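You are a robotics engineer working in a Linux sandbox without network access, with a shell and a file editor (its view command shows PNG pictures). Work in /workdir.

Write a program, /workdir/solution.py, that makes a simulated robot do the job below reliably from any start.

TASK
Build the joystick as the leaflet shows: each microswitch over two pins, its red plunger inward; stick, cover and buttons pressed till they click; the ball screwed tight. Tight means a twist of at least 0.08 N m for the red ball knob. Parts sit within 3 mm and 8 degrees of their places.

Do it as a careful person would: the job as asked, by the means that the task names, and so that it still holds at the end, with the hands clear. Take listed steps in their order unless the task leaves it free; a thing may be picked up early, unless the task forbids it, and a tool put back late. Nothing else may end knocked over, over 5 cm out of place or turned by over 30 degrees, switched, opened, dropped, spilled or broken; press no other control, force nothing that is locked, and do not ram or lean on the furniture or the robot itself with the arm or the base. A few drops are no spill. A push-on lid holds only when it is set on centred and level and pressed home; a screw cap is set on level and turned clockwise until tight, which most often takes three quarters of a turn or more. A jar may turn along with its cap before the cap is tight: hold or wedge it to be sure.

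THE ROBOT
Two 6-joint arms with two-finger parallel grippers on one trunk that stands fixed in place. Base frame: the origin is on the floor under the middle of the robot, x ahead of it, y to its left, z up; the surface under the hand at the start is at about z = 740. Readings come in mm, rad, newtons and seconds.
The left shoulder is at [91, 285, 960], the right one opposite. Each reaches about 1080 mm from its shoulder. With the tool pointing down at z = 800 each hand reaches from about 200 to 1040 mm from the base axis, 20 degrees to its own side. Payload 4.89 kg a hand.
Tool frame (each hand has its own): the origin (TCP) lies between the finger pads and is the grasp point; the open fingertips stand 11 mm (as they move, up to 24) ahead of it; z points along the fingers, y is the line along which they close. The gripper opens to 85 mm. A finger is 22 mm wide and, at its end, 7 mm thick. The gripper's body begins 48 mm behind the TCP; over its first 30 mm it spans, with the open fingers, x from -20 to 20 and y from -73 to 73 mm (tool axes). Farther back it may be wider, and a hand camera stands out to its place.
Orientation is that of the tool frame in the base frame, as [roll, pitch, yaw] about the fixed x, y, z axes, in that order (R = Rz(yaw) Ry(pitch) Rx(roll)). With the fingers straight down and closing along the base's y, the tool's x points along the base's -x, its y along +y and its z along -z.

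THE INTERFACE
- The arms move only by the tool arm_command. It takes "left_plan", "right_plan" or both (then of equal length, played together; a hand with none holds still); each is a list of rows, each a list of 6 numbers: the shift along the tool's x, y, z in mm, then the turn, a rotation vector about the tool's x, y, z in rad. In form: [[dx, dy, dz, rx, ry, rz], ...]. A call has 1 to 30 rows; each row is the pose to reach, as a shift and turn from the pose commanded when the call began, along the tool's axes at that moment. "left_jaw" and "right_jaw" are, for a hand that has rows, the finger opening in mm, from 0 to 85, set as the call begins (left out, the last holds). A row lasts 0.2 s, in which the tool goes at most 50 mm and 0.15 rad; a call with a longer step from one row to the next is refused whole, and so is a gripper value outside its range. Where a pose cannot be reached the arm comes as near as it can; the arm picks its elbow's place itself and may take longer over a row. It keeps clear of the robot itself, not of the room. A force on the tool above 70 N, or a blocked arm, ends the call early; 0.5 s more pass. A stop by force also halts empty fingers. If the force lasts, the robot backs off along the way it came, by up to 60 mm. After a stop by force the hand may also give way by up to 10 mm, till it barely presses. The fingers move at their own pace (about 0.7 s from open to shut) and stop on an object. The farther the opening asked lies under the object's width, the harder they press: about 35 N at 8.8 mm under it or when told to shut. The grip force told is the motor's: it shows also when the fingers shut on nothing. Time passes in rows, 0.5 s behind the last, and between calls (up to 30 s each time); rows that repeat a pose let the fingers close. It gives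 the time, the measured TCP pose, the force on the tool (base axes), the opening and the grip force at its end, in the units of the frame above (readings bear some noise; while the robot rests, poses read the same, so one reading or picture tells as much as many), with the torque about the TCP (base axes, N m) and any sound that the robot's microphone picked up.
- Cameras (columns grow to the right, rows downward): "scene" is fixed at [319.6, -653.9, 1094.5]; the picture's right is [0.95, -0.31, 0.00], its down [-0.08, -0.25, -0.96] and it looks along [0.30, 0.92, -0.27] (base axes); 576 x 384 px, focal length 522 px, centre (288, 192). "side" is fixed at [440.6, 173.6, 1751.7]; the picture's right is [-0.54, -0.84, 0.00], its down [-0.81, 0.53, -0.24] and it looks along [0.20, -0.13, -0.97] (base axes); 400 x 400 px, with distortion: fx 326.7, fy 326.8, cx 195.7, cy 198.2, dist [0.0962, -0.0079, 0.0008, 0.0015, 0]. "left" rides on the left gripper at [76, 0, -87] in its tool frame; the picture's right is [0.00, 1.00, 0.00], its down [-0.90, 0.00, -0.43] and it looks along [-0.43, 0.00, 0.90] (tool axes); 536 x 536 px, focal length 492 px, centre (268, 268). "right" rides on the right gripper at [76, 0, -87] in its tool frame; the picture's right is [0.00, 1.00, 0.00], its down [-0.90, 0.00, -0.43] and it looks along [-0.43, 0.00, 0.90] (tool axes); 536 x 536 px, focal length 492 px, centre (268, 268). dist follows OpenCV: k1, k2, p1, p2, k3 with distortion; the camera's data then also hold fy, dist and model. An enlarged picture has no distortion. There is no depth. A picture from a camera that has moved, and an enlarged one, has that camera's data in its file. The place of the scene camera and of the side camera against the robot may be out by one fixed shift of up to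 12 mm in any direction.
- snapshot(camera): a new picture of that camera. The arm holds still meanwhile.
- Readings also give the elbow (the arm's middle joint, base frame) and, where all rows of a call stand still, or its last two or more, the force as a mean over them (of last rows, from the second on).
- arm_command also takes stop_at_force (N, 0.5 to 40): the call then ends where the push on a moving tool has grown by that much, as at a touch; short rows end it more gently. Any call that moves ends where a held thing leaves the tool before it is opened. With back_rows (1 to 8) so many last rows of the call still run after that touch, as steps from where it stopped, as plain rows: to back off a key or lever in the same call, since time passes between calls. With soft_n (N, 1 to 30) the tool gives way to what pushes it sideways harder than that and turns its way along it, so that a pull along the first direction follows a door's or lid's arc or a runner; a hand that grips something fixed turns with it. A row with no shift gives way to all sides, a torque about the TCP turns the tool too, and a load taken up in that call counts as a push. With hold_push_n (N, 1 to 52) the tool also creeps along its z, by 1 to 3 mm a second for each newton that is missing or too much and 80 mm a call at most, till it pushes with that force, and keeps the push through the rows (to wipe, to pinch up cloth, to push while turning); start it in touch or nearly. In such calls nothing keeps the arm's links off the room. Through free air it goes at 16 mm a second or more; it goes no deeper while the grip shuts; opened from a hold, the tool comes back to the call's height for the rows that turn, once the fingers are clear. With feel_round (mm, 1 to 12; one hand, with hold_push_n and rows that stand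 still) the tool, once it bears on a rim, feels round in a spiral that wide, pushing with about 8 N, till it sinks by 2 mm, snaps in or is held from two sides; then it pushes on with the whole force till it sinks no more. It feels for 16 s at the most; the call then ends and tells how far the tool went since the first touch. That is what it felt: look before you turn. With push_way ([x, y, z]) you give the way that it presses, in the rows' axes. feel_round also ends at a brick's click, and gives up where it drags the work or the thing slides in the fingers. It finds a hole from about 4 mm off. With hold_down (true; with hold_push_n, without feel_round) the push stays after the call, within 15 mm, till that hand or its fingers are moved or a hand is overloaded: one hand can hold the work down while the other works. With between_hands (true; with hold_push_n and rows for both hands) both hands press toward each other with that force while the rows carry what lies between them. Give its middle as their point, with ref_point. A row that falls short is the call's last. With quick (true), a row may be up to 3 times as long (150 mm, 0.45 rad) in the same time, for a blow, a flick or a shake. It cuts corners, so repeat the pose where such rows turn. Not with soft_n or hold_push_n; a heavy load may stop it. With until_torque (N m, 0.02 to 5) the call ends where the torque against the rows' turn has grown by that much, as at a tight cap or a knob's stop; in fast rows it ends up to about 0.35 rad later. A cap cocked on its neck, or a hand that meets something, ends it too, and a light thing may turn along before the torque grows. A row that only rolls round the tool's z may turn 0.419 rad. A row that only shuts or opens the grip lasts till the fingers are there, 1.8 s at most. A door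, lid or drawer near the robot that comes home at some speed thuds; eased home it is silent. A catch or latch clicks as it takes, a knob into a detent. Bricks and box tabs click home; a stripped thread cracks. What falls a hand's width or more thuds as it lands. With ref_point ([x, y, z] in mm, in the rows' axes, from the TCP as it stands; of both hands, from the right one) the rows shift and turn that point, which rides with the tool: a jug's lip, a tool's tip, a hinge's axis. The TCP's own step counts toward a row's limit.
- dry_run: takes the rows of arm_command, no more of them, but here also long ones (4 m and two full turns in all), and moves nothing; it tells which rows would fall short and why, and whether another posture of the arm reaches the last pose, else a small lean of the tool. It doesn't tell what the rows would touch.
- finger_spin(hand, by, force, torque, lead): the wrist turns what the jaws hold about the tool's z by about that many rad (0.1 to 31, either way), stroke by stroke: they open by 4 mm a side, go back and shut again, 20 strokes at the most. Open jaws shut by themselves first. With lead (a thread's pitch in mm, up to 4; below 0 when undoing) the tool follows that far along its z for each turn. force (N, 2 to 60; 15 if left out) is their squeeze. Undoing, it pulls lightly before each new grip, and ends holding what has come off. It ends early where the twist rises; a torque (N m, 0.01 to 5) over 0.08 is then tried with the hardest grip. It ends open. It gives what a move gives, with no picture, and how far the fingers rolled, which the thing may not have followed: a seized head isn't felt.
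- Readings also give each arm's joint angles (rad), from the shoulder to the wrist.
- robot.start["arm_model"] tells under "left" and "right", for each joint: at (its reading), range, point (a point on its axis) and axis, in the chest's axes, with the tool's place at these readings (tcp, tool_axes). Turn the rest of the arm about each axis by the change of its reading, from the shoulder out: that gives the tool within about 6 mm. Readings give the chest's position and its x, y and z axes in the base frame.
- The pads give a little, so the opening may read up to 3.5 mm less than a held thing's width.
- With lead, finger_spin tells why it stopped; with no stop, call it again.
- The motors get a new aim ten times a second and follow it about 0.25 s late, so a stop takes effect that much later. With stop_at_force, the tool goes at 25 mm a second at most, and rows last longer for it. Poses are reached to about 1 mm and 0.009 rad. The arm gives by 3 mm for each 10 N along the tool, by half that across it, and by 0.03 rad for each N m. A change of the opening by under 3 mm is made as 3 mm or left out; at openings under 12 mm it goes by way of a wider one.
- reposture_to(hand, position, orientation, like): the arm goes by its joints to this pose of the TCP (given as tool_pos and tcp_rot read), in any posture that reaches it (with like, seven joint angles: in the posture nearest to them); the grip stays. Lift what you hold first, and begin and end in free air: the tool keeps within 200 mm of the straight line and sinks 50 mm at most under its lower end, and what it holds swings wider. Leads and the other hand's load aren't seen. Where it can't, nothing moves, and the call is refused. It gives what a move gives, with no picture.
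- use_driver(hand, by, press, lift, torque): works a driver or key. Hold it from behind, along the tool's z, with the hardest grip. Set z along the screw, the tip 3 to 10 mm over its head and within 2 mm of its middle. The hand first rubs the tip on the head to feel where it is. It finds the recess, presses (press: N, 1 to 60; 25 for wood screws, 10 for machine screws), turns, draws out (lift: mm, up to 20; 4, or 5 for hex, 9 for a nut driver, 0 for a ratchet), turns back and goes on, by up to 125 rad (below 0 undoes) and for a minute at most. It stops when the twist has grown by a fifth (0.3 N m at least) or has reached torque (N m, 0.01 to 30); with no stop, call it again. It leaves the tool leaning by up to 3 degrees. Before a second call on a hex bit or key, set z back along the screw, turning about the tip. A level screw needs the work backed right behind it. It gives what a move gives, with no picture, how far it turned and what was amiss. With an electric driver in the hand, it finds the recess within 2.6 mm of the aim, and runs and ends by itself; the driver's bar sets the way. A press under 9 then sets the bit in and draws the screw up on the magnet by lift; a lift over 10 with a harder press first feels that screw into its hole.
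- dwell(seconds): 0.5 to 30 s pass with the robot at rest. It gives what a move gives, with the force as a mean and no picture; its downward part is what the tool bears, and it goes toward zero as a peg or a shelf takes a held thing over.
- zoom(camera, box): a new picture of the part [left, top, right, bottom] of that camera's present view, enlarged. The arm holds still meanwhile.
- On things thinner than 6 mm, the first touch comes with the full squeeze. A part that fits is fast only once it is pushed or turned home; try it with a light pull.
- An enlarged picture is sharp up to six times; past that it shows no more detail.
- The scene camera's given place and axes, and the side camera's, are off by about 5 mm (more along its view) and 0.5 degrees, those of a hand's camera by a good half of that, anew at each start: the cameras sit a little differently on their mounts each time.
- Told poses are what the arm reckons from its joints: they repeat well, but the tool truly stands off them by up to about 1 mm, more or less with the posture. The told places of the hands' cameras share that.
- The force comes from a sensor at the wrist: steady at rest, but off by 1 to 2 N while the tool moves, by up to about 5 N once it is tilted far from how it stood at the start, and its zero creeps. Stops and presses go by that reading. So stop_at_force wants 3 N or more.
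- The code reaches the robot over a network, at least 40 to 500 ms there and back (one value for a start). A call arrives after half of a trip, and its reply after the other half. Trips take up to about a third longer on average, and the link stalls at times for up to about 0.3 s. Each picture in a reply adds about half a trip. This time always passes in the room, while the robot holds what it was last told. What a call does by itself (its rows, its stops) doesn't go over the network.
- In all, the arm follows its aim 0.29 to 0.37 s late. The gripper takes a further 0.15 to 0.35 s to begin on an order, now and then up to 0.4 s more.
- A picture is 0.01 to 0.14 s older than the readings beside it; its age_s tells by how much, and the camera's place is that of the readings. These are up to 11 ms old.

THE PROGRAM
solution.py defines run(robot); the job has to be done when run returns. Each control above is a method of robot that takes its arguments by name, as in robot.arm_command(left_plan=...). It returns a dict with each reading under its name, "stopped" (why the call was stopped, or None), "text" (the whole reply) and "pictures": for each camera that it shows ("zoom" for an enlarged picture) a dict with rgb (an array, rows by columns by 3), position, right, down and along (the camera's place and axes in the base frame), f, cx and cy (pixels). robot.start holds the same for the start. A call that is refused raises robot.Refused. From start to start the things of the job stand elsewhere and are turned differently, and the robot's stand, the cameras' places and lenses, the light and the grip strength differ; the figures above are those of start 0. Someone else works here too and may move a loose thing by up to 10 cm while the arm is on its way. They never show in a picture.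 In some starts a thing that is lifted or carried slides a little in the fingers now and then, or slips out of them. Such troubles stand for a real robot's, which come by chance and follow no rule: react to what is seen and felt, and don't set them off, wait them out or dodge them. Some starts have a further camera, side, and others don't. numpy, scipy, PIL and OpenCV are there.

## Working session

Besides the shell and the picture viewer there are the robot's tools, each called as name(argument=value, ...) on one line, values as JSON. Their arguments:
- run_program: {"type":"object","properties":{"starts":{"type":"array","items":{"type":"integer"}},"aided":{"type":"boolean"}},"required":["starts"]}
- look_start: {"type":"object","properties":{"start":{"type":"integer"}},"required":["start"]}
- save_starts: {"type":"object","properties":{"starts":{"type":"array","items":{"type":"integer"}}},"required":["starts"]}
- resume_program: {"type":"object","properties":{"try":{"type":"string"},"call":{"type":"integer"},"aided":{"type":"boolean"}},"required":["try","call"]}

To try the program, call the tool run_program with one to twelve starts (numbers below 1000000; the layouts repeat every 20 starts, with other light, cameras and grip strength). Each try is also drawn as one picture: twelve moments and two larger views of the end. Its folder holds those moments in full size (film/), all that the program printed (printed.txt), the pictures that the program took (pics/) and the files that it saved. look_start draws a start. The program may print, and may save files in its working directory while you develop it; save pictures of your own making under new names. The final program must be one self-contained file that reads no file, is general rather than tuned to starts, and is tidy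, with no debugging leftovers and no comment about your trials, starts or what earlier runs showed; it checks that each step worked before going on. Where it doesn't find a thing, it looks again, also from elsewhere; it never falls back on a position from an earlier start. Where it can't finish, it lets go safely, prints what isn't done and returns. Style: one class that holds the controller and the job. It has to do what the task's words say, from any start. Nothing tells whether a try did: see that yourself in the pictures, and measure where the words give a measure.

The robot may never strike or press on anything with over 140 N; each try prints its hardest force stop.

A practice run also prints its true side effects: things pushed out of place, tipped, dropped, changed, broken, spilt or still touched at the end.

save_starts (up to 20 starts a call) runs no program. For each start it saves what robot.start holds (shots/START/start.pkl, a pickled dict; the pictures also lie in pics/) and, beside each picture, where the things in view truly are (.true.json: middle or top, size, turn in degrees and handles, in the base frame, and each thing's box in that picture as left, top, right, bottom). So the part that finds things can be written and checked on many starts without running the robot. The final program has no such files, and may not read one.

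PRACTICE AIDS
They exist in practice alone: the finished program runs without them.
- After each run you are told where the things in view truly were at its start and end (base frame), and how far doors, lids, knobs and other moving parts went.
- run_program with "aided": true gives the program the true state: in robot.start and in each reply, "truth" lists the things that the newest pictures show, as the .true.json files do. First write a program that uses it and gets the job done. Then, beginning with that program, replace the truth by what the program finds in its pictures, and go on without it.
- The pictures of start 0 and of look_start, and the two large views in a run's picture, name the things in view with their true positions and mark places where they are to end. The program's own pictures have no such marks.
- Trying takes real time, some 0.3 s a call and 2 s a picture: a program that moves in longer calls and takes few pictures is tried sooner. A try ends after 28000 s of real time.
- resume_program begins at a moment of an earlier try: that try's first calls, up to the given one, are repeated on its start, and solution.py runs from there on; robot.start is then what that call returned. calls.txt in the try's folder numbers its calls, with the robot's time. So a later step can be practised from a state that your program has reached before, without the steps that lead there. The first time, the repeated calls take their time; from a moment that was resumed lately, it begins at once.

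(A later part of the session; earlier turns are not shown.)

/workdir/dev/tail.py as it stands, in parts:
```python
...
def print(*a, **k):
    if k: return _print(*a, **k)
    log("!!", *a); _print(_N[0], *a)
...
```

run_program(starts=[112,113,114,115,116,117])

```text
start 112: the program ran to its end; ended at 631 s after 257 calls; force stops 0; side effects: none; picture: runs/028_start112/film.png
truly, at the start (base frame, mm): joystick base middle [581.0, 95.0, 761.0], turned -12.0 degrees; microswitch middle [594.0, -21.0, 745.0], turned 151.0 degrees; microswitch middle [473.0, -48.0, 745.0], turned 54.0 degrees; microswitch middle [727.0, -236.0, 745.0], turned -79.0 degrees; microswitch middle [526.0, -70.0, 745.0], turned 124.0 degrees; yellow gate plate middle [753.0, 23.0, 744.0], turned 87.0 degrees; white dust washer middle [662.0, -133.0, 746.0], turned -109.0 degrees; steel stick middle [601.0, -78.0, 778.0], turned -4.0 degrees; joystick cover middle [622.0, 273.0, 764.0], turned -88.0 degrees; red fire button middle [763.0, 160.0, 755.0], turned -147.0 degrees; red fire button middle [776.0, 330.0, 755.0], turned -53.0 degrees; red ball knob middle [576.0, -134.0, 758.0], turned -45.0 degrees; black memory pack middle [625.0, -295.0, 753.0], turned -4.0 degrees; white mailer left inner wall middle [595.0, -391.0, 741.0], turned to 0.0 degrees (shut 90.0, open 0.0); white mailer left wall top middle [595.0, -420.0, 741.0], turned to 0.0 degrees (shut 90.0, open 0.0); white mailer left front ear middle [513.0, -455.0, 741.0], turned to -0.0 degrees (shut 90.0, open 0.0)
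truly, at the end (base frame, mm): joystick base middle [581.0, 95.0, 761.0], turned -12.0 degrees; microswitch middle [563.0, 106.0, 766.0], turned -101.0 degrees; microswitch middle [598.0, 79.0, 766.0], turned 77.0 degrees; microswitch middle [566.0, 75.0, 766.0], turned -12.0 degrees; microswitch middle [594.0, 110.0, 766.0], turned 168.0 degrees; yellow gate plate middle [581.0, 93.0, 775.0], turned 168.0 degrees; white dust washer middle [581.0, 93.0, 806.0], turned -91.0 degrees; steel stick middle [580.0, 93.0, 791.0], turned -16.0 degrees; joystick cover middle [580.0, 93.0, 776.0], turned -12.0 degrees; red fire button middle [541.0, 140.0, 785.0], turned -144.0 degrees; red fire button middle [635.0, 120.0, 785.0], turned -65.0 degrees; red ball knob middle [580.0, 93.0, 837.0], turned -29.0 degrees; pink stick holder middle [663.0, -64.0, 747.0], turned -90.0 degrees; joystick leaflet middle [921.0, 21.0, 873.0], turned -86.0 degrees; black memory pack middle [625.0, -295.0, 753.0], turned -4.0 degrees
truly, parts that move: white mailer left inner wall turns from 90 (shut) to 0 (open) degrees: 0 at the start, 0 to 0 on the way, 0 at the end; white mailer left wall top turns from 90 (shut) to 0 (open) degrees: 0 at the start, 0 to 0 on the way, 0 at the end; white mailer left front ear turns from 90 (shut) to 0 (open) degrees: -0 at the start, -0 to -0 on the way, -0 at the end; white mailer left outer wall turns from 90 (shut) to 0 (open) degrees: -0 at the start, -0 to -0 on the way, -0 at the end; white mailer left back ear turns from 90 (shut) to 0 (open) degrees: 0 at the start, 0 to 0 on the way, 0 at the end

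start 113: the program ran to its end; ended at 561 s after 243 calls; force stops 0; side effects: none; picture: runs/028_start113/film.png
truly, at the start (base frame, mm): joystick base middle [491.0, -124.0, 761.0], turned 98.0 degrees; microswitch middle [751.0, -173.0, 745.0], turned -117.0 degrees; microswitch middle [605.0, -278.0, 745.0], turned -46.0 degrees; microswitch middle [632.0, -55.0, 745.0], turned 164.0 degrees; microswitch middle [548.0, -272.0, 745.0], turned -179.0 degrees; yellow gate plate middle [727.0, -70.0, 744.0], turned -74.0 degrees; white dust washer middle [742.0, -240.0, 746.0], turned 80.0 degrees; steel stick middle [440.0, -298.0, 778.0], turned 129.0 degrees; joystick cover middle [490.0, 113.0, 764.0], turned 107.0 degrees; red fire button middle [679.0, 107.0, 755.0], turned 83.0 degrees; red fire button middle [742.0, 85.0, 755.0], turned 163.0 degrees; red ball knob middle [501.0, -323.0, 758.0], turned 71.0 degrees; black memory pack middle [575.0, -445.0, 753.0], turned -4.0 degrees; pink stick holder middle [613.0, -214.0, 747.0], turned -90.0 degrees; white mailer left inner wall middle [545.0, -541.0, 741.0], turned to 0.0 degrees (shut 90.0, open 0.0); white mailer left wall top middle [545.0, -570.0, 741.0], turned to 0.0 degrees (shut 90.0, open 0.0)
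truly, at the end (base frame, mm): joystick base middle [490.0, -125.0, 761.0], turned 98.0 degrees; microswitch middle [513.0, -132.0, 766.0], turned 98.0 degrees; microswitch middle [485.0, -146.0, 766.0], turned 8.0 degrees; microswitch middle [471.0, -118.0, 766.0], turned -82.0 degrees; microswitch middle [499.0, -104.0, 766.0], turned -173.0 degrees; yellow gate plate middle [492.0, -125.0, 775.0], turned 98.0 degrees; white dust washer middle [492.0, -125.0, 806.0], turned 103.0 degrees; steel stick middle [492.0, -125.0, 791.0], turned -176.0 degrees; joystick cover middle [492.0, -125.0, 776.0], turned 98.0 degrees; red fire button middle [448.0, -83.0, 785.0], turned 61.0 degrees; red fire button middle [461.0, -178.0, 785.0], turned 126.0 degrees; red ball knob middle [492.0, -125.0, 837.0], turned 90.0 degrees; pink stick holder middle [613.0, -214.0, 747.0], turned -90.0 degrees; black memory pack middle [575.0, -445.0, 753.0], turned -4.0 degrees; joystick leaflet middle [897.0, -104.0, 873.0], turned -88.0 degrees
truly, parts that move: white mailer left inner wall turns from 90 (shut) to 0 (open) degrees: 0 at the start, 0 to 0 on the way, 0 at the end; white mailer left wall top turns from 90 (shut) to 0 (open) degrees: 0 at the start, 0 to 0 on the way, 0 at the end; white mailer left front ear turns from 90 (shut) to 0 (open) degrees: -0 at the start, -0 to -0 on the way, -0 at the end

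start 114: the program ran to its end; ended at 612 s after 281 calls; force stops 0; side effects: none; picture: runs/028_start114/film.png
truly, at the start (base frame, mm): joystick base middle [583.0, -86.0, 761.0], turned -88.0 degrees; microswitch middle [700.0, -378.0, 745.0], turned 117.0 degrees; microswitch middle [441.0, -51.0, 745.0], turned 170.0 degrees; microswitch middle [705.0, -275.0, 745.0], turned 70.0 degrees; microswitch middle [589.0, -324.0, 745.0], turned 139.0 degrees; yellow gate plate middle [508.0, -231.0, 744.0], turned 43.0 degrees; white dust washer middle [425.0, -116.0, 746.0], turned 54.0 degrees; steel stick middle [685.0, -113.0, 778.0], turned -65.0 degrees; joystick cover middle [559.0, 108.0, 764.0], turned -119.0 degrees; red fire button middle [762.0, -85.0, 755.0], turned -91.0 degrees; red fire button middle [739.0, 24.0, 755.0], turned 9.0 degrees; red ball knob middle [766.0, -219.0, 758.0], turned -144.0 degrees; black memory pack middle [575.0, -445.0, 753.0], turned -4.0 degrees; pink stick holder middle [613.0, -214.0, 747.0], turned -90.0 degrees; white mailer left inner wall middle [545.0, -541.0, 741.0], turned to 0.0 degrees (shut 90.0, open 0.0); white mailer left wall top middle [545.0, -570.0, 741.0], turned to 0.0 degrees (shut 90.0, open 0.0)
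truly, at the end (base frame, mm): joystick base middle [584.0, -86.0, 761.0], turned -88.0 degrees; microswitch middle [602.0, -95.0, 766.0], turned 92.0 degrees; microswitch middle [590.0, -66.0, 766.0], turned -178.0 degrees; microswitch middle [572.0, -107.0, 766.0], turned 1.0 degrees; microswitch middle [561.0, -77.0, 766.0], turned -88.0 degrees; yellow gate plate middle [582.0, -86.0, 775.0], turned 92.0 degrees; white dust washer middle [582.0, -87.0, 806.0], turned 54.0 degrees; steel stick middle [582.0, -86.0, 791.0], turned -92.0 degrees; joystick cover middle [582.0, -86.0, 776.0], turned -88.0 degrees; red fire button middle [621.0, -133.0, 785.0], turned -90.0 degrees; red fire button middle [618.0, -37.0, 785.0], turned -4.0 degrees; red ball knob middle [582.0, -86.0, 837.0], turned 76.0 degrees; pink stick holder middle [613.0, -214.0, 747.0], turned -90.0 degrees; brass thumb nut middle [550.0, 513.0, 746.0], turned 90.0 degrees; brass thumb nut middle [612.0, 513.0, 746.0], turned 90.0 degrees; holding bar middle [640.0, 577.0, 758.0], turned -90.0 degrees
truly, parts that move: white mailer left inner wall turns from 90 (shut) to 0 (open) degrees: 0 at the start, 0 to 0 on the way, 0 at the end; white mailer left wall top turns from 90 (shut) to 0 (open) degrees: 0 at the start, 0 to 0 on the way, 0 at the end; white mailer left front ear turns from 90 (shut) to 0 (open) degrees: -0 at the start, -0 to -0 on the way, -0 at the end; white mailer left back ear turns from 90 (shut) to 0 (open) degrees: 0 at the start, 0 to 0 on the way, 0 at the end
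Mishap: the cover is not where it was.

start 115: the program ran to its end; ended at 649 s after 263 calls; force stops 0; side effects: none; picture: runs/028_start115/film.png
truly, at the start (base frame, mm): joystick base middle [650.0, -47.0, 761.0], turned -89.0 degrees; microswitch middle [652.0, -301.0, 745.0], turned 178.0 degrees; microswitch middle [555.0, -161.0, 745.0], turned -57.0 degrees; microswitch middle [490.0, 83.0, 745.0], turned -98.0 degrees; microswitch middle [544.0, 36.0, 745.0], turned 111.0 degrees; yellow gate plate middle [776.0, -32.0, 744.0], turned -90.0 degrees; white dust washer middle [530.0, -301.0, 746.0], turned -10.0 degrees; steel stick middle [717.0, 67.0, 778.0], turned -46.0 degrees; joystick cover middle [573.0, 236.0, 764.0], turned 99.0 degrees; red fire button middle [566.0, 92.0, 755.0], turned 128.0 degrees; red fire button middle [658.0, 77.0, 755.0], turned 128.0 degrees; red ball knob middle [771.0, -148.0, 758.0], turned -35.0 degrees; pink stick holder middle [663.0, -164.0, 747.0], turned -90.0 degrees; black memory pack middle [625.0, -395.0, 753.0], turned -4.0 degrees; white mailer left inner wall middle [595.0, -491.0, 741.0], turned to 0.0 degrees (shut 90.0, open 0.0); white mailer left wall top middle [595.0, -520.0, 741.0], turned to 0.0 degrees (shut 90.0, open 0.0)
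truly, at the end (base frame, mm): joystick base middle [650.0, -47.0, 761.0], turned -89.0 degrees; microswitch middle [657.0, -26.0, 766.0], turned -178.0 degrees; microswitch middle [639.0, -66.0, 766.0], turned 0.0 degrees; microswitch middle [628.0, -38.0, 766.0], turned -89.0 degrees; microswitch middle [668.0, -56.0, 766.0], turned 91.0 degrees; yellow gate plate middle [648.0, -46.0, 775.0], turned -89.0 degrees; white dust washer middle [648.0, -46.0, 806.0], turned 5.0 degrees; steel stick middle [648.0, -47.0, 791.0], turned -93.0 degrees; joystick cover middle [648.0, -47.0, 776.0], turned -89.0 degrees; red fire button middle [685.0, 2.0, 785.0], turned 139.0 degrees; red fire button middle [687.0, -94.0, 785.0], turned 114.0 degrees; red ball knob middle [648.0, -47.0, 837.0], turned -38.0 degrees; pink stick holder middle [663.0, -164.0, 747.0], turned -90.0 degrees; brass thumb nut middle [600.0, 563.0, 746.0], turned 90.0 degrees; joystick leaflet middle [938.0, 43.0, 873.0], turned -83.0 degrees; holding bar middle [690.0, 627.0, 758.0], turned -90.0 degrees
truly, parts that move: white mailer left inner wall turns from 90 (shut) to 0 (open) degrees: 0 at the start, 0 to 0 on the way, 0 at the end; white mailer left wall top turns from 90 (shut) to 0 (open) degrees: 0 at the start, 0 to 0 on the way, 0 at the end; white mailer left front ear turns from 90 (shut) to 0 (open) degrees: -0 at the start, -0 to -0 on the way, -0 at the end; white mailer left outer wall turns from 90 (shut) to 0 (open) degrees: -0 at the start, -0 to -0 on the way, -0 at the end
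Mishap: the button is not where it was.

start 116: the program ran to its end; ended at 603 s after 266 calls; force stops 0; side effects: none; picture: runs/028_start116/film.png
truly, at the start (base frame, mm): joystick base middle [725.0, -1.0, 761.0], turned -177.0 degrees; microswitch middle [830.0, 95.0, 745.0], turned -171.0 degrees; microswitch middle [595.0, -297.0, 745.0], turned -15.0 degrees; microswitch middle [722.0, -192.0, 745.0], turned -43.0 degrees; microswitch middle [828.0, -264.0, 745.0], turned 5.0 degrees; yellow gate plate middle [554.0, 14.0, 744.0], turned -97.0 degrees; white dust washer middle [678.0, -257.0, 746.0], turned 18.0 degrees; steel stick middle [566.0, -99.0, 778.0], turned 169.0 degrees; joystick cover middle [595.0, 223.0, 764.0], turned -10.0 degrees; red fire button middle [826.0, 261.0, 755.0], turned 54.0 degrees; red fire button middle [719.0, 123.0, 755.0], turned 2.0 degrees; red ball knob middle [653.0, -151.0, 758.0], turned -112.0 degrees; black memory pack middle [675.0, -345.0, 753.0], turned -4.0 degrees; white mailer left inner wall middle [645.0, -441.0, 741.0], turned to 0.0 degrees (shut 90.0, open 0.0); white mailer left wall top middle [645.0, -470.0, 741.0], turned to 0.0 degrees (shut 90.0, open 0.0); white mailer left back ear middle [727.0, -505.0, 741.0], turned to 0.0 degrees (shut 90.0, open 0.0)
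truly, at the end (base frame, mm): joystick base middle [726.0, -2.0, 761.0], turned -177.0 degrees; microswitch middle [735.0, 20.0, 766.0], turned -177.0 degrees; microswitch middle [718.0, -20.0, 766.0], turned 3.0 degrees; microswitch middle [747.0, -8.0, 766.0], turned 94.0 degrees; microswitch middle [706.0, 8.0, 766.0], turned -88.0 degrees; yellow gate plate middle [727.0, 0.0, 775.0], turned -177.0 degrees; white dust washer middle [727.0, 0.0, 806.0], turned 39.0 degrees; steel stick middle [727.0, 0.0, 791.0], turned 179.0 degrees; joystick cover middle [726.0, 0.0, 776.0], turned -177.0 degrees; red fire button middle [776.0, -35.0, 785.0], turned 27.0 degrees; red fire button middle [680.0, -40.0, 785.0], turned -10.0 degrees; red ball knob middle [727.0, 0.0, 837.0], turned -112.0 degrees; pink stick holder middle [713.0, -114.0, 747.0], turned -90.0 degrees; joystick leaflet middle [993.0, 28.0, 873.0], turned -88.0 degrees; brass thumb nut middle [650.0, 613.0, 746.0], turned 90.0 degrees; brass thumb nut middle [712.0, 613.0, 746.0], turned 90.0 degrees
truly, parts that move: white mailer left inner wall turns from 90 (shut) to 0 (open) degrees: 0 at the start, 0 to 0 on the way, 0 at the end; white mailer left wall top turns from 90 (shut) to 0 (open) degrees: 0 at the start, 0 to 0 on the way, 0 at the end; white mailer left back ear turns from 90 (shut) to 0 (open) degrees: 0 at the start, 0 to 0 on the way, 0 at the end; white mailer left front ear turns from 90 (shut) to 0 (open) degrees: -0 at the start, -0 to -0 on the way, -0 at the end; white mailer front wall turns from 90 (shut) to 0 (open) degrees: 0 at the start, 0 to 0 on the way, 0 at the end; white mailer left outer wall turns from 90 (shut) to 0 (open) degrees: -0 at the start, -0 to -0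 on the way, -0 at the end; white mailer left lid wing turns from 90 (shut) to 0 (open) degrees: 0 at the start, 0 to 0 on the way, 0 at the end

start 117: the program ran to its end; ended at 629 s after 270 calls; force stops 0; side effects: none; picture: runs/028_start117/film.png
truly, at the start (base frame, mm): joystick base middle [632.0, -69.0, 761.0], turned -100.0 degrees; microswitch middle [586.0, -275.0, 745.0], turned -174.0 degrees; microswitch middle [462.0, -4.0, 745.0], turned 117.0 degrees; microswitch middle [471.0, -71.0, 745.0], turned 110.0 degrees; microswitch middle [740.0, -165.0, 745.0], turned 89.0 degrees; yellow gate plate middle [769.0, -34.0, 744.0], turned -104.0 degrees; white dust washer middle [700.0, -348.0, 746.0], turned -51.0 degrees; steel stick middle [584.0, -335.0, 778.0], turned -100.0 degrees; joystick cover middle [584.0, 163.0, 764.0], turned 176.0 degrees; red fire button middle [780.0, 84.0, 755.0], turned 50.0 degrees; red fire button middle [729.0, 70.0, 755.0], turned -10.0 degrees; red ball knob middle [497.0, -212.0, 758.0], turned 88.0 degrees; black memory pack middle [625.0, -445.0, 753.0], turned -4.0 degrees; pink stick holder middle [663.0, -214.0, 747.0], turned -90.0 degrees; white mailer left inner wall middle [595.0, -541.0, 741.0], turned to 0.0 degrees (shut 90.0, open 0.0); joystick leaflet middle [962.0, -41.0, 873.0], turned -100.0 degrees
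truly, at the end (base frame, mm): joystick base middle [632.0, -69.0, 761.0], turned -102.0 degrees; microswitch middle [648.0, -82.0, 766.0], turned 78.0 degrees; microswitch middle [643.0, -51.0, 766.0], turned 168.0 degrees; microswitch middle [612.0, -55.0, 766.0], turned -102.0 degrees; microswitch middle [616.0, -87.0, 766.0], turned -11.0 degrees; yellow gate plate middle [630.0, -69.0, 775.0], turned -102.0 degrees; white dust washer middle [630.0, -69.0, 806.0], turned -33.0 degrees; steel stick middle [630.0, -69.0, 791.0], turned -106.0 degrees; joystick cover middle [630.0, -69.0, 776.0], turned -102.0 degrees; red fire button middle [657.0, -124.0, 785.0], turned 23.0 degrees; red fire button middle [677.0, -30.0, 785.0], turned -22.0 degrees; red ball knob middle [630.0, -69.0, 837.0], turned 96.0 degrees; pink stick holder middle [663.0, -214.0, 747.0], turned -90.0 degrees; joystick leaflet middle [962.0, -41.0, 873.0], turned -100.0 degrees; black memory pack middle [625.0, -445.0, 753.0], turned -4.0 degrees
truly, parts that move: white mailer left inner wall turns from 90 (shut) to 0 (open) degrees: 0 at the start, 0 to 0 on the way, 0 at the end; white mailer left front ear turns from 90 (shut) to 0 (open) degrees: -0 at the start, -0 to -0 on the way, -0 at the end; white mailer left wall top turns from 90 (shut) to 0 (open) degrees: 0 at the start, 0 to 0 on the way, 0 at the end
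```

run_program(starts=[118,119,2040,3061,4082,5103])

```text
start 118: the program ran to its end; ended at 624 s after 246 calls; force stops 0; side effects: none; picture: runs/029_start118/film.png
truly, at the start (base frame, mm): joystick base middle [531.0, 65.0, 761.0], turned -91.0 degrees; microswitch middle [519.0, -171.0, 745.0], turned -29.0 degrees; microswitch middle [497.0, -77.0, 745.0], turned 88.0 degrees; microswitch middle [408.0, -86.0, 745.0], turned -163.0 degrees; microswitch middle [387.0, 108.0, 745.0], turned -115.0 degrees; yellow gate plate middle [671.0, 24.0, 744.0], turned -102.0 degrees; white dust washer middle [583.0, -143.0, 746.0], turned 145.0 degrees; steel stick middle [423.0, -5.0, 778.0], turned -140.0 degrees; joystick cover middle [521.0, 357.0, 764.0], turned 9.0 degrees; red fire button middle [613.0, 201.0, 755.0], turned 150.0 degrees; red fire button middle [406.0, 299.0, 755.0], turned 177.0 degrees; red ball knob middle [549.0, 181.0, 758.0], turned 131.0 degrees; pink stick holder middle [563.0, -64.0, 747.0], turned -90.0 degrees; black memory pack middle [525.0, -295.0, 753.0], turned -4.0 degrees; joystick leaflet middle [840.0, 121.0, 873.0], turned -84.0 degrees; white mailer left inner wall middle [495.0, -391.0, 741.0], turned to 0.0 degrees (shut 90.0, open 0.0)
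truly, at the end (base frame, mm): joystick base middle [530.0, 65.0, 761.0], turned -91.0 degrees; microswitch middle [518.0, 45.0, 766.0], turned -1.0 degrees; microswitch middle [548.0, 55.0, 766.0], turned 89.0 degrees; microswitch middle [538.0, 85.0, 766.0], turned 179.0 degrees; microswitch middle [508.0, 75.0, 766.0], turned -91.0 degrees; yellow gate plate middle [529.0, 65.0, 775.0], turned -91.0 degrees; white dust washer middle [529.0, 65.0, 806.0], turned 159.0 degrees; steel stick middle [528.0, 65.0, 791.0], turned -95.0 degrees; joystick cover middle [528.0, 65.0, 776.0], turned -91.0 degrees; red fire button middle [565.0, 17.0, 785.0], turned 119.0 degrees; red fire button middle [567.0, 113.0, 785.0], turned 161.0 degrees; red ball knob middle [528.0, 66.0, 837.0], turned 171.0 degrees; pink stick holder middle [563.0, -64.0, 747.0], turned -90.0 degrees; white mailer left front ear middle [413.0, -455.0, 741.0], turned to -0.0 degrees (shut 90.0, open 0.0); white mailer left outer wall middle [495.0, -450.0, 741.0], turned to -0.0 degrees (shut 90.0, open 0.0); white mailer left wall top middle [495.0, -420.0, 741.0], turned to 0.0 degrees (shut 90.0, open 0.0)
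truly, parts that move: white mailer left inner wall turns from 90 (shut) to 0 (open) degrees: 0 at the start, 0 to 0 on the way, 0 at the end; white mailer left front ear turns from 90 (shut) to 0 (open) degrees: -0 at the start, -0 to -0 on the way, -0 at the end; white mailer left outer wall turns from 90 (shut) to 0 (open) degrees: -0 at the start, -0 to -0 on the way, -0 at the end; white mailer left wall top turns from 90 (shut) to 0 (open) degrees: 0 at the start, 0 to 0 on the way, 0 at the end

start 119: the program ran to its end; ended at 612 s after 272 calls; force stops 0; side effects: none; picture: runs/029_start119/film.png
truly, at the start (base frame, mm): joystick base middle [700.0, -28.0, 761.0], turned 146.0 degrees; microswitch middle [496.0, -170.0, 745.0], turned 97.0 degrees; microswitch middle [546.0, -94.0, 745.0], turned -7.0 degrees; microswitch middle [581.0, 25.0, 745.0], turned 91.0 degrees; microswitch middle [658.0, -321.0, 745.0], turned 28.0 degrees; yellow gate plate middle [838.0, -287.0, 744.0], turned 129.0 degrees; white dust washer middle [514.0, 20.0, 746.0], turned -133.0 degrees; steel stick middle [463.0, -86.0, 778.0], turned 3.0 degrees; joystick cover middle [649.0, 186.0, 764.0], turned -3.0 degrees; red fire button middle [787.0, 127.0, 755.0], turned 125.0 degrees; red fire button middle [772.0, 230.0, 755.0], turned -38.0 degrees; red ball knob middle [560.0, -156.0, 758.0], turned -116.0 degrees; pink stick holder middle [663.0, -164.0, 747.0], turned -90.0 degrees; black memory pack middle [625.0, -395.0, 753.0], turned -4.0 degrees; white mailer left inner wall middle [595.0, -491.0, 741.0], turned to 0.0 degrees (shut 90.0, open 0.0); joystick leaflet middle [956.0, 13.0, 873.0], turned -82.0 degrees
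truly, at the end (base frame, mm): joystick base middle [700.0, -28.0, 761.0], turned 146.0 degrees; microswitch middle [682.0, -38.0, 766.0], turned -35.0 degrees; microswitch middle [690.0, -8.0, 766.0], turned -124.0 degrees; microswitch middle [720.0, -16.0, 766.0], turned 146.0 degrees; microswitch middle [712.0, -46.0, 766.0], turned 56.0 degrees; yellow gate plate middle [701.0, -27.0, 775.0], turned 146.0 degrees; white dust washer middle [701.0, -27.0, 806.0], turned -136.0 degrees; steel stick middle [701.0, -27.0, 791.0], turned -38.0 degrees; joystick cover middle [701.0, -27.0, 776.0], turned 146.0 degrees; red fire button middle [640.0, -31.0, 785.0], turned 106.0 degrees; red fire button middle [719.0, -85.0, 785.0], turned -73.0 degrees; red ball knob middle [701.0, -27.0, 837.0], turned -110.0 degrees; pink stick holder middle [663.0, -164.0, 747.0], turned -90.0 degrees; joystick leaflet middle [956.0, 13.0, 873.0], turned -82.0 degrees; black memory pack middle [625.0, -395.0, 753.0], turned -4.0 degrees
truly, parts that move: white mailer left inner wall turns from 90 (shut) to 0 (open) degrees: 0 at the start, 0 to 0 on the way, 0 at the end; white mailer left front ear turns from 90 (shut) to 0 (open) degrees: -0 at the start, -0 to -0 on the way, -0 at the end; white mailer left wall top turns from 90 (shut) to 0 (open) degrees: 0 at the start, 0 to 0 on the way, 0 at the end; white mailer left outer wall turns from 90 (shut) to 0 (open) degrees: -0 at the start, -0 to -0 on the way, -0 at the end; white mailer left lid wing turns from 90 (shut) to 0 (open) degrees: 0 at the start, 0 to 0 on the way, 0 at the end; white mailer left back ear turns from 90 (shut) to 0 (open) degrees: 0 at the start, 0 to 0 on the way, 0 at the end
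Mishap: the switch is not where it was.

start 2040: the program ran to its end; ended at 641 s after 271 calls; force stops 0; side effects: none; picture: runs/029_start2040/film.png
truly, at the start (base frame, mm): joystick base middle [644.0, 113.0, 761.0], turned -102.0 degrees; microswitch middle [784.0, -30.0, 745.0], turned 39.0 degrees; microswitch middle [518.0, 142.0, 745.0], turned 70.0 degrees; microswitch middle [552.0, -108.0, 745.0], turned 148.0 degrees; microswitch middle [553.0, -3.0, 745.0], turned -86.0 degrees; yellow gate plate middle [759.0, 64.0, 744.0], turned -90.0 degrees; white dust washer middle [494.0, -2.0, 746.0], turned 9.0 degrees; steel stick middle [774.0, -141.0, 778.0], turned -81.0 degrees; joystick cover middle [586.0, 326.0, 764.0], turned 26.0 degrees; red fire button middle [762.0, 315.0, 755.0], turned -139.0 degrees; red fire button middle [754.0, 374.0, 755.0], turned -63.0 degrees; red ball knob middle [642.0, -126.0, 758.0], turned -26.0 degrees; black memory pack middle [625.0, -245.0, 753.0], turned -4.0 degrees; pink stick holder middle [663.0, -14.0, 747.0], turned -90.0 degrees; white mailer left inner wall middle [595.0, -341.0, 741.0], turned to 0.0 degrees (shut 90.0, open 0.0); white mailer left wall top middle [595.0, -370.0, 741.0], turned to 0.0 degrees (shut 90.0, open 0.0)
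truly, at the end (base frame, mm): joystick base middle [644.0, 112.0, 761.0], turned -102.0 degrees; microswitch middle [660.0, 99.0, 766.0], turned 77.0 degrees; microswitch middle [628.0, 95.0, 766.0], turned -12.0 degrees; microswitch middle [625.0, 126.0, 766.0], turned -102.0 degrees; microswitch middle [656.0, 130.0, 766.0], turned 167.0 degrees; yellow gate plate middle [642.0, 112.0, 775.0], turned -103.0 degrees; white dust washer middle [642.0, 112.0, 806.0], turned 25.0 degrees; steel stick middle [642.0, 112.0, 791.0], turned -106.0 degrees; joystick cover middle [642.0, 112.0, 776.0], turned -102.0 degrees; red fire button middle [690.0, 151.0, 785.0], turned -136.0 degrees; red fire button middle [669.0, 57.0, 785.0], turned -90.0 degrees; red ball knob middle [642.0, 112.0, 837.0], turned -11.0 degrees; pink stick holder middle [663.0, -14.0, 747.0], turned -90.0 degrees; joystick leaflet middle [966.0, 152.0, 873.0], turned -76.0 degrees; black memory pack middle [625.0, -245.0, 753.0], turned -4.0 degrees
truly, parts that move: white mailer left inner wall turns from 90 (shut) to 0 (open) degrees: 0 at the start, 0 to 0 on the way, 0 at the end; white mailer left wall top turns from 90 (shut) to 0 (open) degrees: 0 at the start, 0 to 0 on the way, 0 at the end; white mailer front wall turns from 90 (shut) to 0 (open) degrees: 0 at the start, 0 to 0 on the way, 0 at the end; white mailer left front ear turns from 90 (shut) to 0 (open) degrees: -0 at the start, -0 to -0 on the way, -0 at the end; white mailer left outer wall turns from 90 (shut) to 0 (open) degrees: -0 at the start, -0 to -0 on the way, -0 at the end; white mailer left lid wing turns from 90 (shut) to 0 (open) degrees: 0 at the start, 0 to 0 on the way, 0 at the end
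Mishap: the ball is not where it was.

start 3061: the program ran to its end; ended at 701 s after 289 calls; force stops 0; side effects: none; picture: runs/029_start3061/film.png
truly, at the start (base frame, mm): joystick base middle [543.0, -42.0, 761.0], turned -86.0 degrees; microswitch middle [628.0, -345.0, 745.0], turned -137.0 degrees; microswitch middle [512.0, -261.0, 745.0], turned 162.0 degrees; microswitch middle [416.0, -145.0, 745.0], turned -162.0 degrees; microswitch middle [362.0, -197.0, 745.0], turned 31.0 degrees; yellow gate plate middle [678.0, -236.0, 744.0], turned 78.0 degrees; white dust washer middle [656.0, 19.0, 746.0], turned 90.0 degrees; steel stick middle [493.0, -217.0, 778.0], turned 19.0 degrees; joystick cover middle [437.0, 140.0, 764.0], turned 93.0 degrees; red fire button middle [572.0, 163.0, 755.0], turned -68.0 degrees; red fire button middle [648.0, 131.0, 755.0], turned -163.0 degrees; red ball knob middle [388.0, -77.0, 758.0], turned -26.0 degrees; pink stick holder middle [563.0, -164.0, 747.0], turned -90.0 degrees; black memory pack middle [525.0, -395.0, 753.0], turned -4.0 degrees; white mailer left inner wall middle [495.0, -491.0, 741.0], turned to 0.0 degrees (shut 90.0, open 0.0); joystick leaflet middle [855.0, -40.0, 873.0], turned -96.0 degrees
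truly, at the end (base frame, mm): joystick base middle [543.0, -42.0, 761.0], turned -86.0 degrees; microswitch middle [520.0, -35.0, 766.0], turned -86.0 degrees; microswitch middle [561.0, -51.0, 766.0], turned 94.0 degrees; microswitch middle [549.0, -22.0, 766.0], turned -177.0 degrees; microswitch middle [533.0, -63.0, 766.0], turned 6.0 degrees; yellow gate plate middle [541.0, -43.0, 775.0], turned 94.0 degrees; white dust washer middle [541.0, -43.0, 806.0], turned 78.0 degrees; steel stick middle [541.0, -43.0, 791.0], turned 0.0 degrees; joystick cover middle [541.0, -43.0, 776.0], turned -86.0 degrees; red fire button middle [582.0, -88.0, 785.0], turned -80.0 degrees; red fire button middle [576.0, 8.0, 785.0], turned -174.0 degrees; red ball knob middle [541.0, -42.0, 837.0], turned -41.0 degrees; pink stick holder middle [563.0, -164.0, 747.0], turned -90.0 degrees; brass thumb nut middle [500.0, 563.0, 746.0], turned 90.0 degrees; brass thumb nut middle [562.0, 563.0, 746.0], turned 90.0 degrees; holding bar middle [590.0, 627.0, 758.0], turned -90.0 degrees
truly, parts that move: white mailer left inner wall turns from 90 (shut) to 0 (open) degrees: 0 at the start, 0 to 0 on the way, 0 at the end; white mailer left wall top turns from 90 (shut) to 0 (open) degrees: 0 at the start, 0 to 0 on the way, 0 at the end; white mailer left front ear turns from 90 (shut) to 0 (open) degrees: -0 at the start, -0 to -0 on the way, -0 at the end; white mailer left outer wall turns from 90 (shut) to 0 (open) degrees: -0 at the start, -0 to -0 on the way, -0 at the end; white mailer left back ear turns from 90 (shut) to 0 (open) degrees: 0 at the start, 0 to 0 on the way, 0 at the end; white mailer left lid wing turns from 90 (shut) to 0 (open) degrees: 0 at the start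, 0 to 0 on the way, 0 at the end
Mishap: the washer does not sit in its place.

start 4082: the program ran to its end; ended at 644 s after 253 calls; force stops 0; side effects: none; picture: runs/029_start4082/film.png
truly, at the start (base frame, mm): joystick base middle [538.0, 21.0, 761.0], turned -171.0 degrees; microswitch middle [562.0, -211.0, 745.0], turned 179.0 degrees; microswitch middle [403.0, -270.0, 745.0], turned -34.0 degrees; microswitch middle [699.0, -2.0, 745.0], turned 58.0 degrees; microswitch middle [636.0, -306.0, 745.0], turned 37.0 degrees; yellow gate plate middle [691.0, -175.0, 744.0], turned 86.0 degrees; white dust washer middle [584.0, 157.0, 746.0], turned 137.0 degrees; steel stick middle [480.0, -229.0, 778.0], turned -27.0 degrees; joystick cover middle [476.0, 179.0, 764.0], turned -89.0 degrees; red fire button middle [695.0, 172.0, 755.0], turned 16.0 degrees; red fire button middle [771.0, 239.0, 755.0], turned 33.0 degrees; red ball knob middle [660.0, -75.0, 758.0], turned -45.0 degrees; pink stick holder middle [613.0, -164.0, 747.0], turned -90.0 degrees; black memory pack middle [575.0, -395.0, 753.0], turned -4.0 degrees; joystick leaflet middle [923.0, -41.0, 873.0], turned -79.0 degrees; brass thumb nut middle [612.0, 563.0, 746.0], turned 90.0 degrees
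truly, at the end (base frame, mm): joystick base middle [537.0, 21.0, 761.0], turned -172.0 degrees; microswitch middle [544.0, 44.0, 766.0], turned -170.0 degrees; microswitch middle [531.0, 2.0, 766.0], turned 7.0 degrees; microswitch middle [516.0, 30.0, 766.0], turned -82.0 degrees; microswitch middle [558.0, 17.0, 766.0], turned 98.0 degrees; yellow gate plate middle [537.0, 23.0, 775.0], turned 8.0 degrees; white dust washer middle [537.0, 23.0, 806.0], turned 115.0 degrees; steel stick middle [537.0, 23.0, 791.0], turned 4.0 degrees; joystick cover middle [537.0, 23.0, 776.0], turned -172.0 degrees; red fire button middle [590.0, -7.0, 785.0], turned 8.0 degrees; red fire button middle [495.0, -21.0, 785.0], turned -4.0 degrees; red ball knob middle [537.0, 23.0, 837.0], turned -41.0 degrees; brass thumb nut middle [550.0, 563.0, 746.0], turned 90.0 degrees; pink stick holder middle [613.0, -164.0, 747.0], turned -90.0 degrees; brass thumb nut middle [612.0, 563.0, 746.0], turned 90.0 degrees; holding bar middle [640.0, 627.0, 758.0], turned -90.0 degrees
truly, parts that move: white mailer left inner wall turns from 90 (shut) to 0 (open) degrees: 0 at the start, 0 to 0 on the way, 0 at the end

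start 5103: the program ran to its end; ended at 549 s after 257 calls; force stops 0; side effects: none; picture: runs/029_start5103/film.png
truly, at the start (base frame, mm): joystick base middle [570.0, 94.0, 761.0], turned -88.0 degrees; microswitch middle [739.0, -83.0, 745.0], turned 110.0 degrees; microswitch middle [451.0, -158.0, 745.0], turned -91.0 degrees; microswitch middle [470.0, -103.0, 745.0], turned 25.0 degrees; microswitch middle [447.0, 87.0, 745.0], turned 49.0 degrees; yellow gate plate middle [744.0, 133.0, 744.0], turned 85.0 degrees; white dust washer middle [709.0, -152.0, 746.0], turned -140.0 degrees; steel stick middle [655.0, 210.0, 778.0], turned -156.0 degrees; joystick cover middle [491.0, 290.0, 764.0], turned -7.0 degrees; red fire button middle [654.0, 260.0, 755.0], turned 113.0 degrees; red fire button middle [662.0, 318.0, 755.0], turned -70.0 degrees; red ball knob middle [599.0, -193.0, 758.0], turned 3.0 degrees; black memory pack middle [575.0, -295.0, 753.0], turned -4.0 degrees; pink stick holder middle [613.0, -64.0, 747.0], turned -90.0 degrees; white mailer left inner wall middle [545.0, -391.0, 741.0], turned to 0.0 degrees (shut 90.0, open 0.0); white mailer left wall top middle [545.0, -420.0, 741.0], turned to 0.0 degrees (shut 90.0, open 0.0)
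truly, at the end (base frame, mm): joystick base middle [571.0, 94.0, 761.0], turned -88.0 degrees; microswitch middle [548.0, 103.0, 766.0], turned -88.0 degrees; microswitch middle [577.0, 115.0, 766.0], turned -178.0 degrees; microswitch middle [560.0, 74.0, 766.0], turned 4.0 degrees; microswitch middle [589.0, 85.0, 766.0], turned 92.0 degrees; yellow gate plate middle [568.0, 95.0, 775.0], turned 93.0 degrees; white dust washer middle [568.0, 94.0, 806.0], turned -124.0 degrees; steel stick middle [569.0, 94.0, 791.0], turned 179.0 degrees; joystick cover middle [569.0, 94.0, 776.0], turned -88.0 degrees; red fire button middle [609.0, 48.0, 785.0], turned 85.0 degrees; red fire button middle [605.0, 144.0, 785.0], turned -98.0 degrees; red ball knob middle [568.0, 94.0, 837.0], turned 31.0 degrees; pink stick holder middle [613.0, -64.0, 747.0], turned -90.0 degrees; brass thumb nut middle [550.0, 663.0, 746.0], turned 90.0 degrees; brass thumb nut middle [612.0, 663.0, 746.0], turned 90.0 degrees; joystick leaflet middle [906.0, -38.0, 873.0], turned -97.0 degrees
truly, parts that move: white mailer left inner wall turns from 90 (shut) to 0 (open) degrees: 0 at the start, 0 to 0 on the way, 0 at the end; white mailer left wall top turns from 90 (shut) to 0 (open) degrees: 0 at the start, 0 to 0 on the way, 0 at the end; white mailer left front ear turns from 90 (shut) to 0 (open) degrees: -0 at the start, -0 to -0 on the way, -0 at the end; white mailer front wall turns from 90 (shut) to 0 (open) degrees: 0 at the start, 0 to 0 on the way, 0 at the end; white mailer left outer wall turns from 90 (shut) to 0 (open) degrees: -0 at the start, -0 to -0 on the way, -0 at the end
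```

```bash
cd /workdir && grep -h "until_torque" runs/02[345]_start*/log.txt | sed -E 's/.*Tz ([-0-9.]+) gap ([0-9.]+)(.*)/Tz \1 gap \2 \3/' | cut -c1-140 | head -20
```

```text
Tz 0.1 gap 33.6  stopped in row 13 (left hand): the torque grew by the amount asked; the commanded pose is now the measured one 
Tz 0.12 gap 34.4  stopped in row 7 (right hand): the torque grew by the amount asked; the commanded pose is now the measured one 
Tz 0.14 gap 33.2  stopped in row 8 (right hand): the torque grew by the amount asked; the commanded pose is now the measured one 
Tz 0.13 gap 33.1  stopped in row 10 (right hand): the torque grew by the amount asked; the commanded pose is now the measured one 
Tz 0.1 gap 34.8  stopped in row 8 (right hand): the torque grew by the amount asked; the commanded pose is now the measured one 
Tz 0.16 gap 34.5  stopped in row 9 (right hand): the torque grew by the amount asked; the commanded pose is now the measured one 
Tz 0.12 gap 34.4  stopped in row 11 (right hand): the torque grew by the amount asked; the commanded pose is now the measured one 
Tz 0.18 gap 34.7  stopped in row 5 (right hand): the torque grew by the amount asked; the commanded pose is now the measured one 
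Tz 0.17 gap 33.1  stopped in row 8 (right hand): the torque grew by the amount asked; the commanded pose is now the measured one 
Tz 0.11 gap 34.8  stopped in row 8 (right hand): the torque grew by the amount asked; the commanded pose is now the measured one 
Tz 0.18 gap 34.8  stopped in row 6 (right hand): the torque grew by the amount asked; the commanded pose is now the measured one 
Tz 0.09 gap 33.5  stopped in row 9 (left hand): the torque grew by the amount asked; the commanded pose is now the measured one 
Tz 0.19 gap 33.1  stopped in row 6 (left hand): the torque grew by the amount asked; the commanded pose is now the measured one 
Tz 0.14 gap 33.6  stopped in row 10 (right hand): the torque grew by the amount asked; the commanded pose is now the measured one 
Tz 0.2 gap 34.7  stopped in row 8 (right hand): the torque grew by the amount asked; the commanded pose is now the measured one 
Tz 0.11 gap 34.9  stopped in row 9 (right hand): the torque grew by the amount asked; the commanded pose is now the measured one 
Tz 0.12 gap 34.9  stopped in row 5 (right hand): the torque grew by the amount asked; the commanded pose is now the measured one 
Tz 0.15 gap 33.1  stopped in row 8 (right hand): the torque grew by the amount asked; the commanded pose is now the measured one 
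Tz 0.22 gap 32.8  stopped in row 5 (right hand): the torque grew by the amount asked; the commanded pose is now the measured one 
Tz 0.12 gap 34.7  stopped in row 9 (left hand): the torque grew by the amount asked; the commanded pose is now the measured one 
```

```bash
cd /workdir && python3 - <<'EOF'
import glob,re
out=[]
for f in sorted(glob.glob('runs/02[2-5]_start*/log.txt')):
    L=[l for l in open(f) if ' Tz ' in l]
    for i,l in enumerate(L):
        if 'until_torque' in l:
            g=lambda s: float(re.search(r'Tz ([-0-9.]+)',s).group(1))
            out.append(round(g(l)-g(L[i-1]),2))
print(len(out),min(out),max(out),out)
EOF
ls runs/029_start3061/pics/*.png | tail -32 | xargs -n1 basename | tr '\n' ' '; tail -75 runs/029_start3061/calls.txt | awk '{printf "%s:%s:%s ", $1,$2,substr($4,1,4)}'
```

```text
28 0.11 0.18 [0.13, 0.11, 0.12, 0.11, 0.18, 0.12, 0.14, 0.13, 0.13, 0.15, 0.17, 0.14, 0.17, 0.12, 0.17, 0.17, 0.12, 0.18, 0.11, 0.17, 0.14, 0.17, 0.12, 0.15, 0.11, 0.17, 0.12, 0.15]
214_zoom.png 222_left.png 223_zoom.png 235_left.png 237_left.png 240_zoom.png 247_left.png 248_zoom.png 258_left.png 260_left.png 263_zoom.png 268_left.png 270_zoom.png 279_left.png 281_left.png 282_right.png 285_left.png 286_right.png 288_left.png 289_right.png 291_left.png 292_right.png 294_left.png 295_right.png 299_zoom.png 301_zoom.png 303_zoom.png 305_right.png 308_zoom.png 315_right.png 316_zoom.png 333_right.png 215:396.8:arm_ 216:398.3:arm_ 217:400.2:arm_ 218:401.9:arm_ 219:403.5:arm_ 220:403.8:snap 221:406.4:arm_ 222:406.7:snap 223:408.7:arm_ 224:410.8:arm_ 225:411.0:zoom 226:413.3:arm_ 227:415.0:arm_ 228:417.0:arm_ 229:419.1:arm_ 230:419.4:snap 231:419.8:zoom 232:421.4:arm_ 233:423.3:arm_ 234:424.6:arm_ 235:425.9:arm_ 236:430.1:arm_ 237:432.0:arm_ 238:433.8:arm_ 239:435.3:arm_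 240:435.6:snap 241:439.2:arm_ 242:439.6:snap 243:441.2:snap 244:445.0:arm_ 245:445.3:snap 246:446.8:snap 247:450.5:arm_ 248:450.8:snap 249:451.9:snap 250:456.2:arm_ 251:456.5:snap 252:457.3:snap 253:460.9:arm_ 254:461.2:snap 255:462.0:snap 256:466.4:arm_ 257:469.9:arm_ 258:470.2:zoom 259:473.8:arm_ 260:474.1:zoom 261:477.8:arm_ 262:478.0:zoom 263:486.6:arm_ 264:486.9:snap 265:488.9:arm_ 266:490.8:arm_ 267:491.0:zoom 268:492.5:arm_ 269:496.0:arm_ 270:497.8:arm_ 271:499.9:arm_ 272:502.1:arm_ 273:502.3:snap 274:502.7:zoom 275:504.4:arm_ 276:505.7:arm_ 277:507.0:arm_ 278:508.3:arm_ 279:510.9:arm_ 280:582.6:fing 281:650.3:fing 282:688.1:fing 283:690.4:arm_ 284:693.8:arm_ 285:695.3:arm_ 286:697.6:arm_ 287:699.1:arm_ 288:699.4:snap 289:701.2:arm_ 
```

```bash
cd /workdir && python3 -c "
import cv2,numpy as np
d='runs/029_start3061/pics/'
ims=[cv2.resize(cv2.imread(d+n+'.png'),(450,450)) for n in ['268_left','270_zoom','279_left','301_zoom']]
cv2.imwrite('/tmp/m.png',np.hstack(ims))"; cat runs/029_start3061/pics/279_left.json | head -c 900
```

```text
{"position": [474.1, -7.6, 956.5], "right": [0.4506, 0.8927, 0.0031], "down": [0.8089, -0.4098, 0.4217], "along": [0.3776, -0.1875, -0.9067], "f": 491.9, "cx": 268.0, "cy": 268.0, "age_s": 0.026}
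```

View /tmp/m.png

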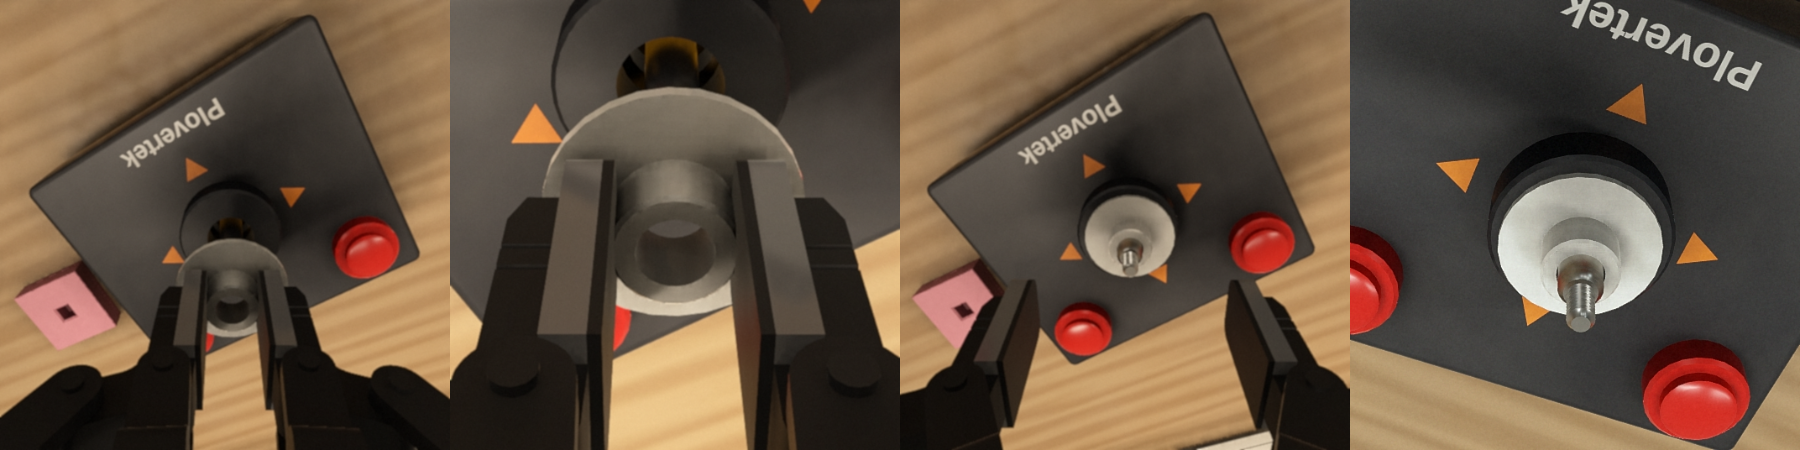

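```bash
cd /workdir && md5sum solution.py /tmp/solution_026.py runs/029_start118/solution.py && wc -l solution.py && grep -n "^class \|^import \|^from " solution.py && echo '--- io/debug' && grep -n "open(\|pickle\|imwrite\|imread\|truth\|print(\|sleep\|log(" solution.py; echo '--- comments'; grep -n "#" solution.py | grep -v -- "-----" ; echo '--- unused names'; python3 - <<'EOF'
import ast,collections
src=open('solution.py').read(); t=ast.parse(src)
used=collections.Counter(n.id for n in ast.walk(t) if isinstance(n,ast.Name) and isinstance(n.ctx,ast.Load))+collections.Counter(n.attr for n in ast.walk(t) if isinstance(n,ast.Attribute) and isinstance(n.ctx,ast.Load))
defs=[n.name for n in ast.walk(t) if isinstance(n,ast.FunctionDef)]+[x.id for n in t.body if isinstance(n,ast.Assign) for tg in n.targets for x in ast.walk(tg) if isinstance(x,ast.Name)]
print([d for d in defs if not used[d]])
EOF
```

```text
871dfa93edff87c2c3ae632273646e5e  solution.py
871dfa93edff87c2c3ae632273646e5e  /tmp/solution_026.py
871dfa93edff87c2c3ae632273646e5e  runs/029_start118/solution.py
1776 solution.py
6:from collections import Counter
7:from contextlib import suppress
8:from types import SimpleNamespace
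10:import cv2
11:import numpy as np
12:from scipy.optimize import least_squares
13:from scipy.spatial import ConvexHull, KDTree
14:from scipy.spatial.transform import Rotation
1021:class JoystickBuilder:
--- io/debug
380:    red, green, blue = cv2.split(np.log(cv2.GaussianBlur(rgb.astype(np.float32), (0, 0), 0.7) + 8))
1765:                print(f"Mishap: {mishap}.")
1772:            print("Not built in:", ", ".join(self.to_do()))
--- comments
83:# What tells the inside of an edge from its outside, as weights on red, green and blue.
87:# An edge shows always, only on the side that is turned to or away from the camera, or only
88:# to a camera that is not far above it.
292:# Shiny parts, and how much of them may mirror the table's colour.
585:    # Random trials, drawn ever closer round the best ones, bring the edges within reach.
631:        # Colours hardly tell how the stick is turned, or which way round the cover stands.
734:    # Round a part its colour ends, and there is mostly the table or something known.
799:    # Turned over, a part may cast much the same silhouettes.
885:# Where the tool aims beside the measured place of a seat, try by try.
889:# Where the left camera surveys the table (x, y, distance); the right one mirrors it.
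946:    # The tool swings round with its fingers down, as it might else meet its own arm.
1317:            # Steel hardly shows from afar on the light deck of the base.
1517:        # The tool leans to its own side, where the arm keeps clear of itself and the leaflet.
--- unused names
['run', '__init__']
```

```bash
cd /workdir && for d in runs/02[6-9]_start*; do echo "$(basename $d): $(tr '\n' ' ' < $d/printed.txt)"; done; python3 -c "
import cv2,numpy as np,glob
fs=sorted(glob.glob('runs/02[6-9]_start*/film.png'))
ims=[cv2.resize(cv2.imread(f)[400:600,960:1280],(320,200)) for f in fs]
cv2.imwrite('/tmp/m.png',np.vstack([np.hstack(ims[i:i+6]) for i in range(0,24,6)]))"
```

```text
026_start100: Mishap: the cover slipped out. 
026_start101: Mishap: the switch is not where it was. Mishap: the stick slipped out. 
026_start102: 
026_start103: Mishap: the switch slipped out. Mishap: the switch is not where it was. Mishap: the plate slipped out. 
026_start104: Mishap: the switch is not where it was. 
026_start105: 
027_start106: 
027_start107: Mishap: the switch is not where it was. 
027_start108: Mishap: the ball is not where it was. 
027_start109: 
027_start110: Mishap: the switch slipped out. Mishap: the switch is not where it was. 
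027_start111: Mishap: the stick slipped out. Mishap: the stick slipped out. 
028_start112: 
028_start113: 
028_start114: Mishap: the cover is not where it was. 
028_start115: Mishap: the button is not where it was. 
028_start116: 
028_start117: 
029_start118: 
029_start119: Mishap: the switch is not where it was. 
029_start2040: Mishap: the ball is not where it was. 
029_start3061: Mishap: the washer does not sit in its place. 
029_start4082: 
029_start5103: 
```

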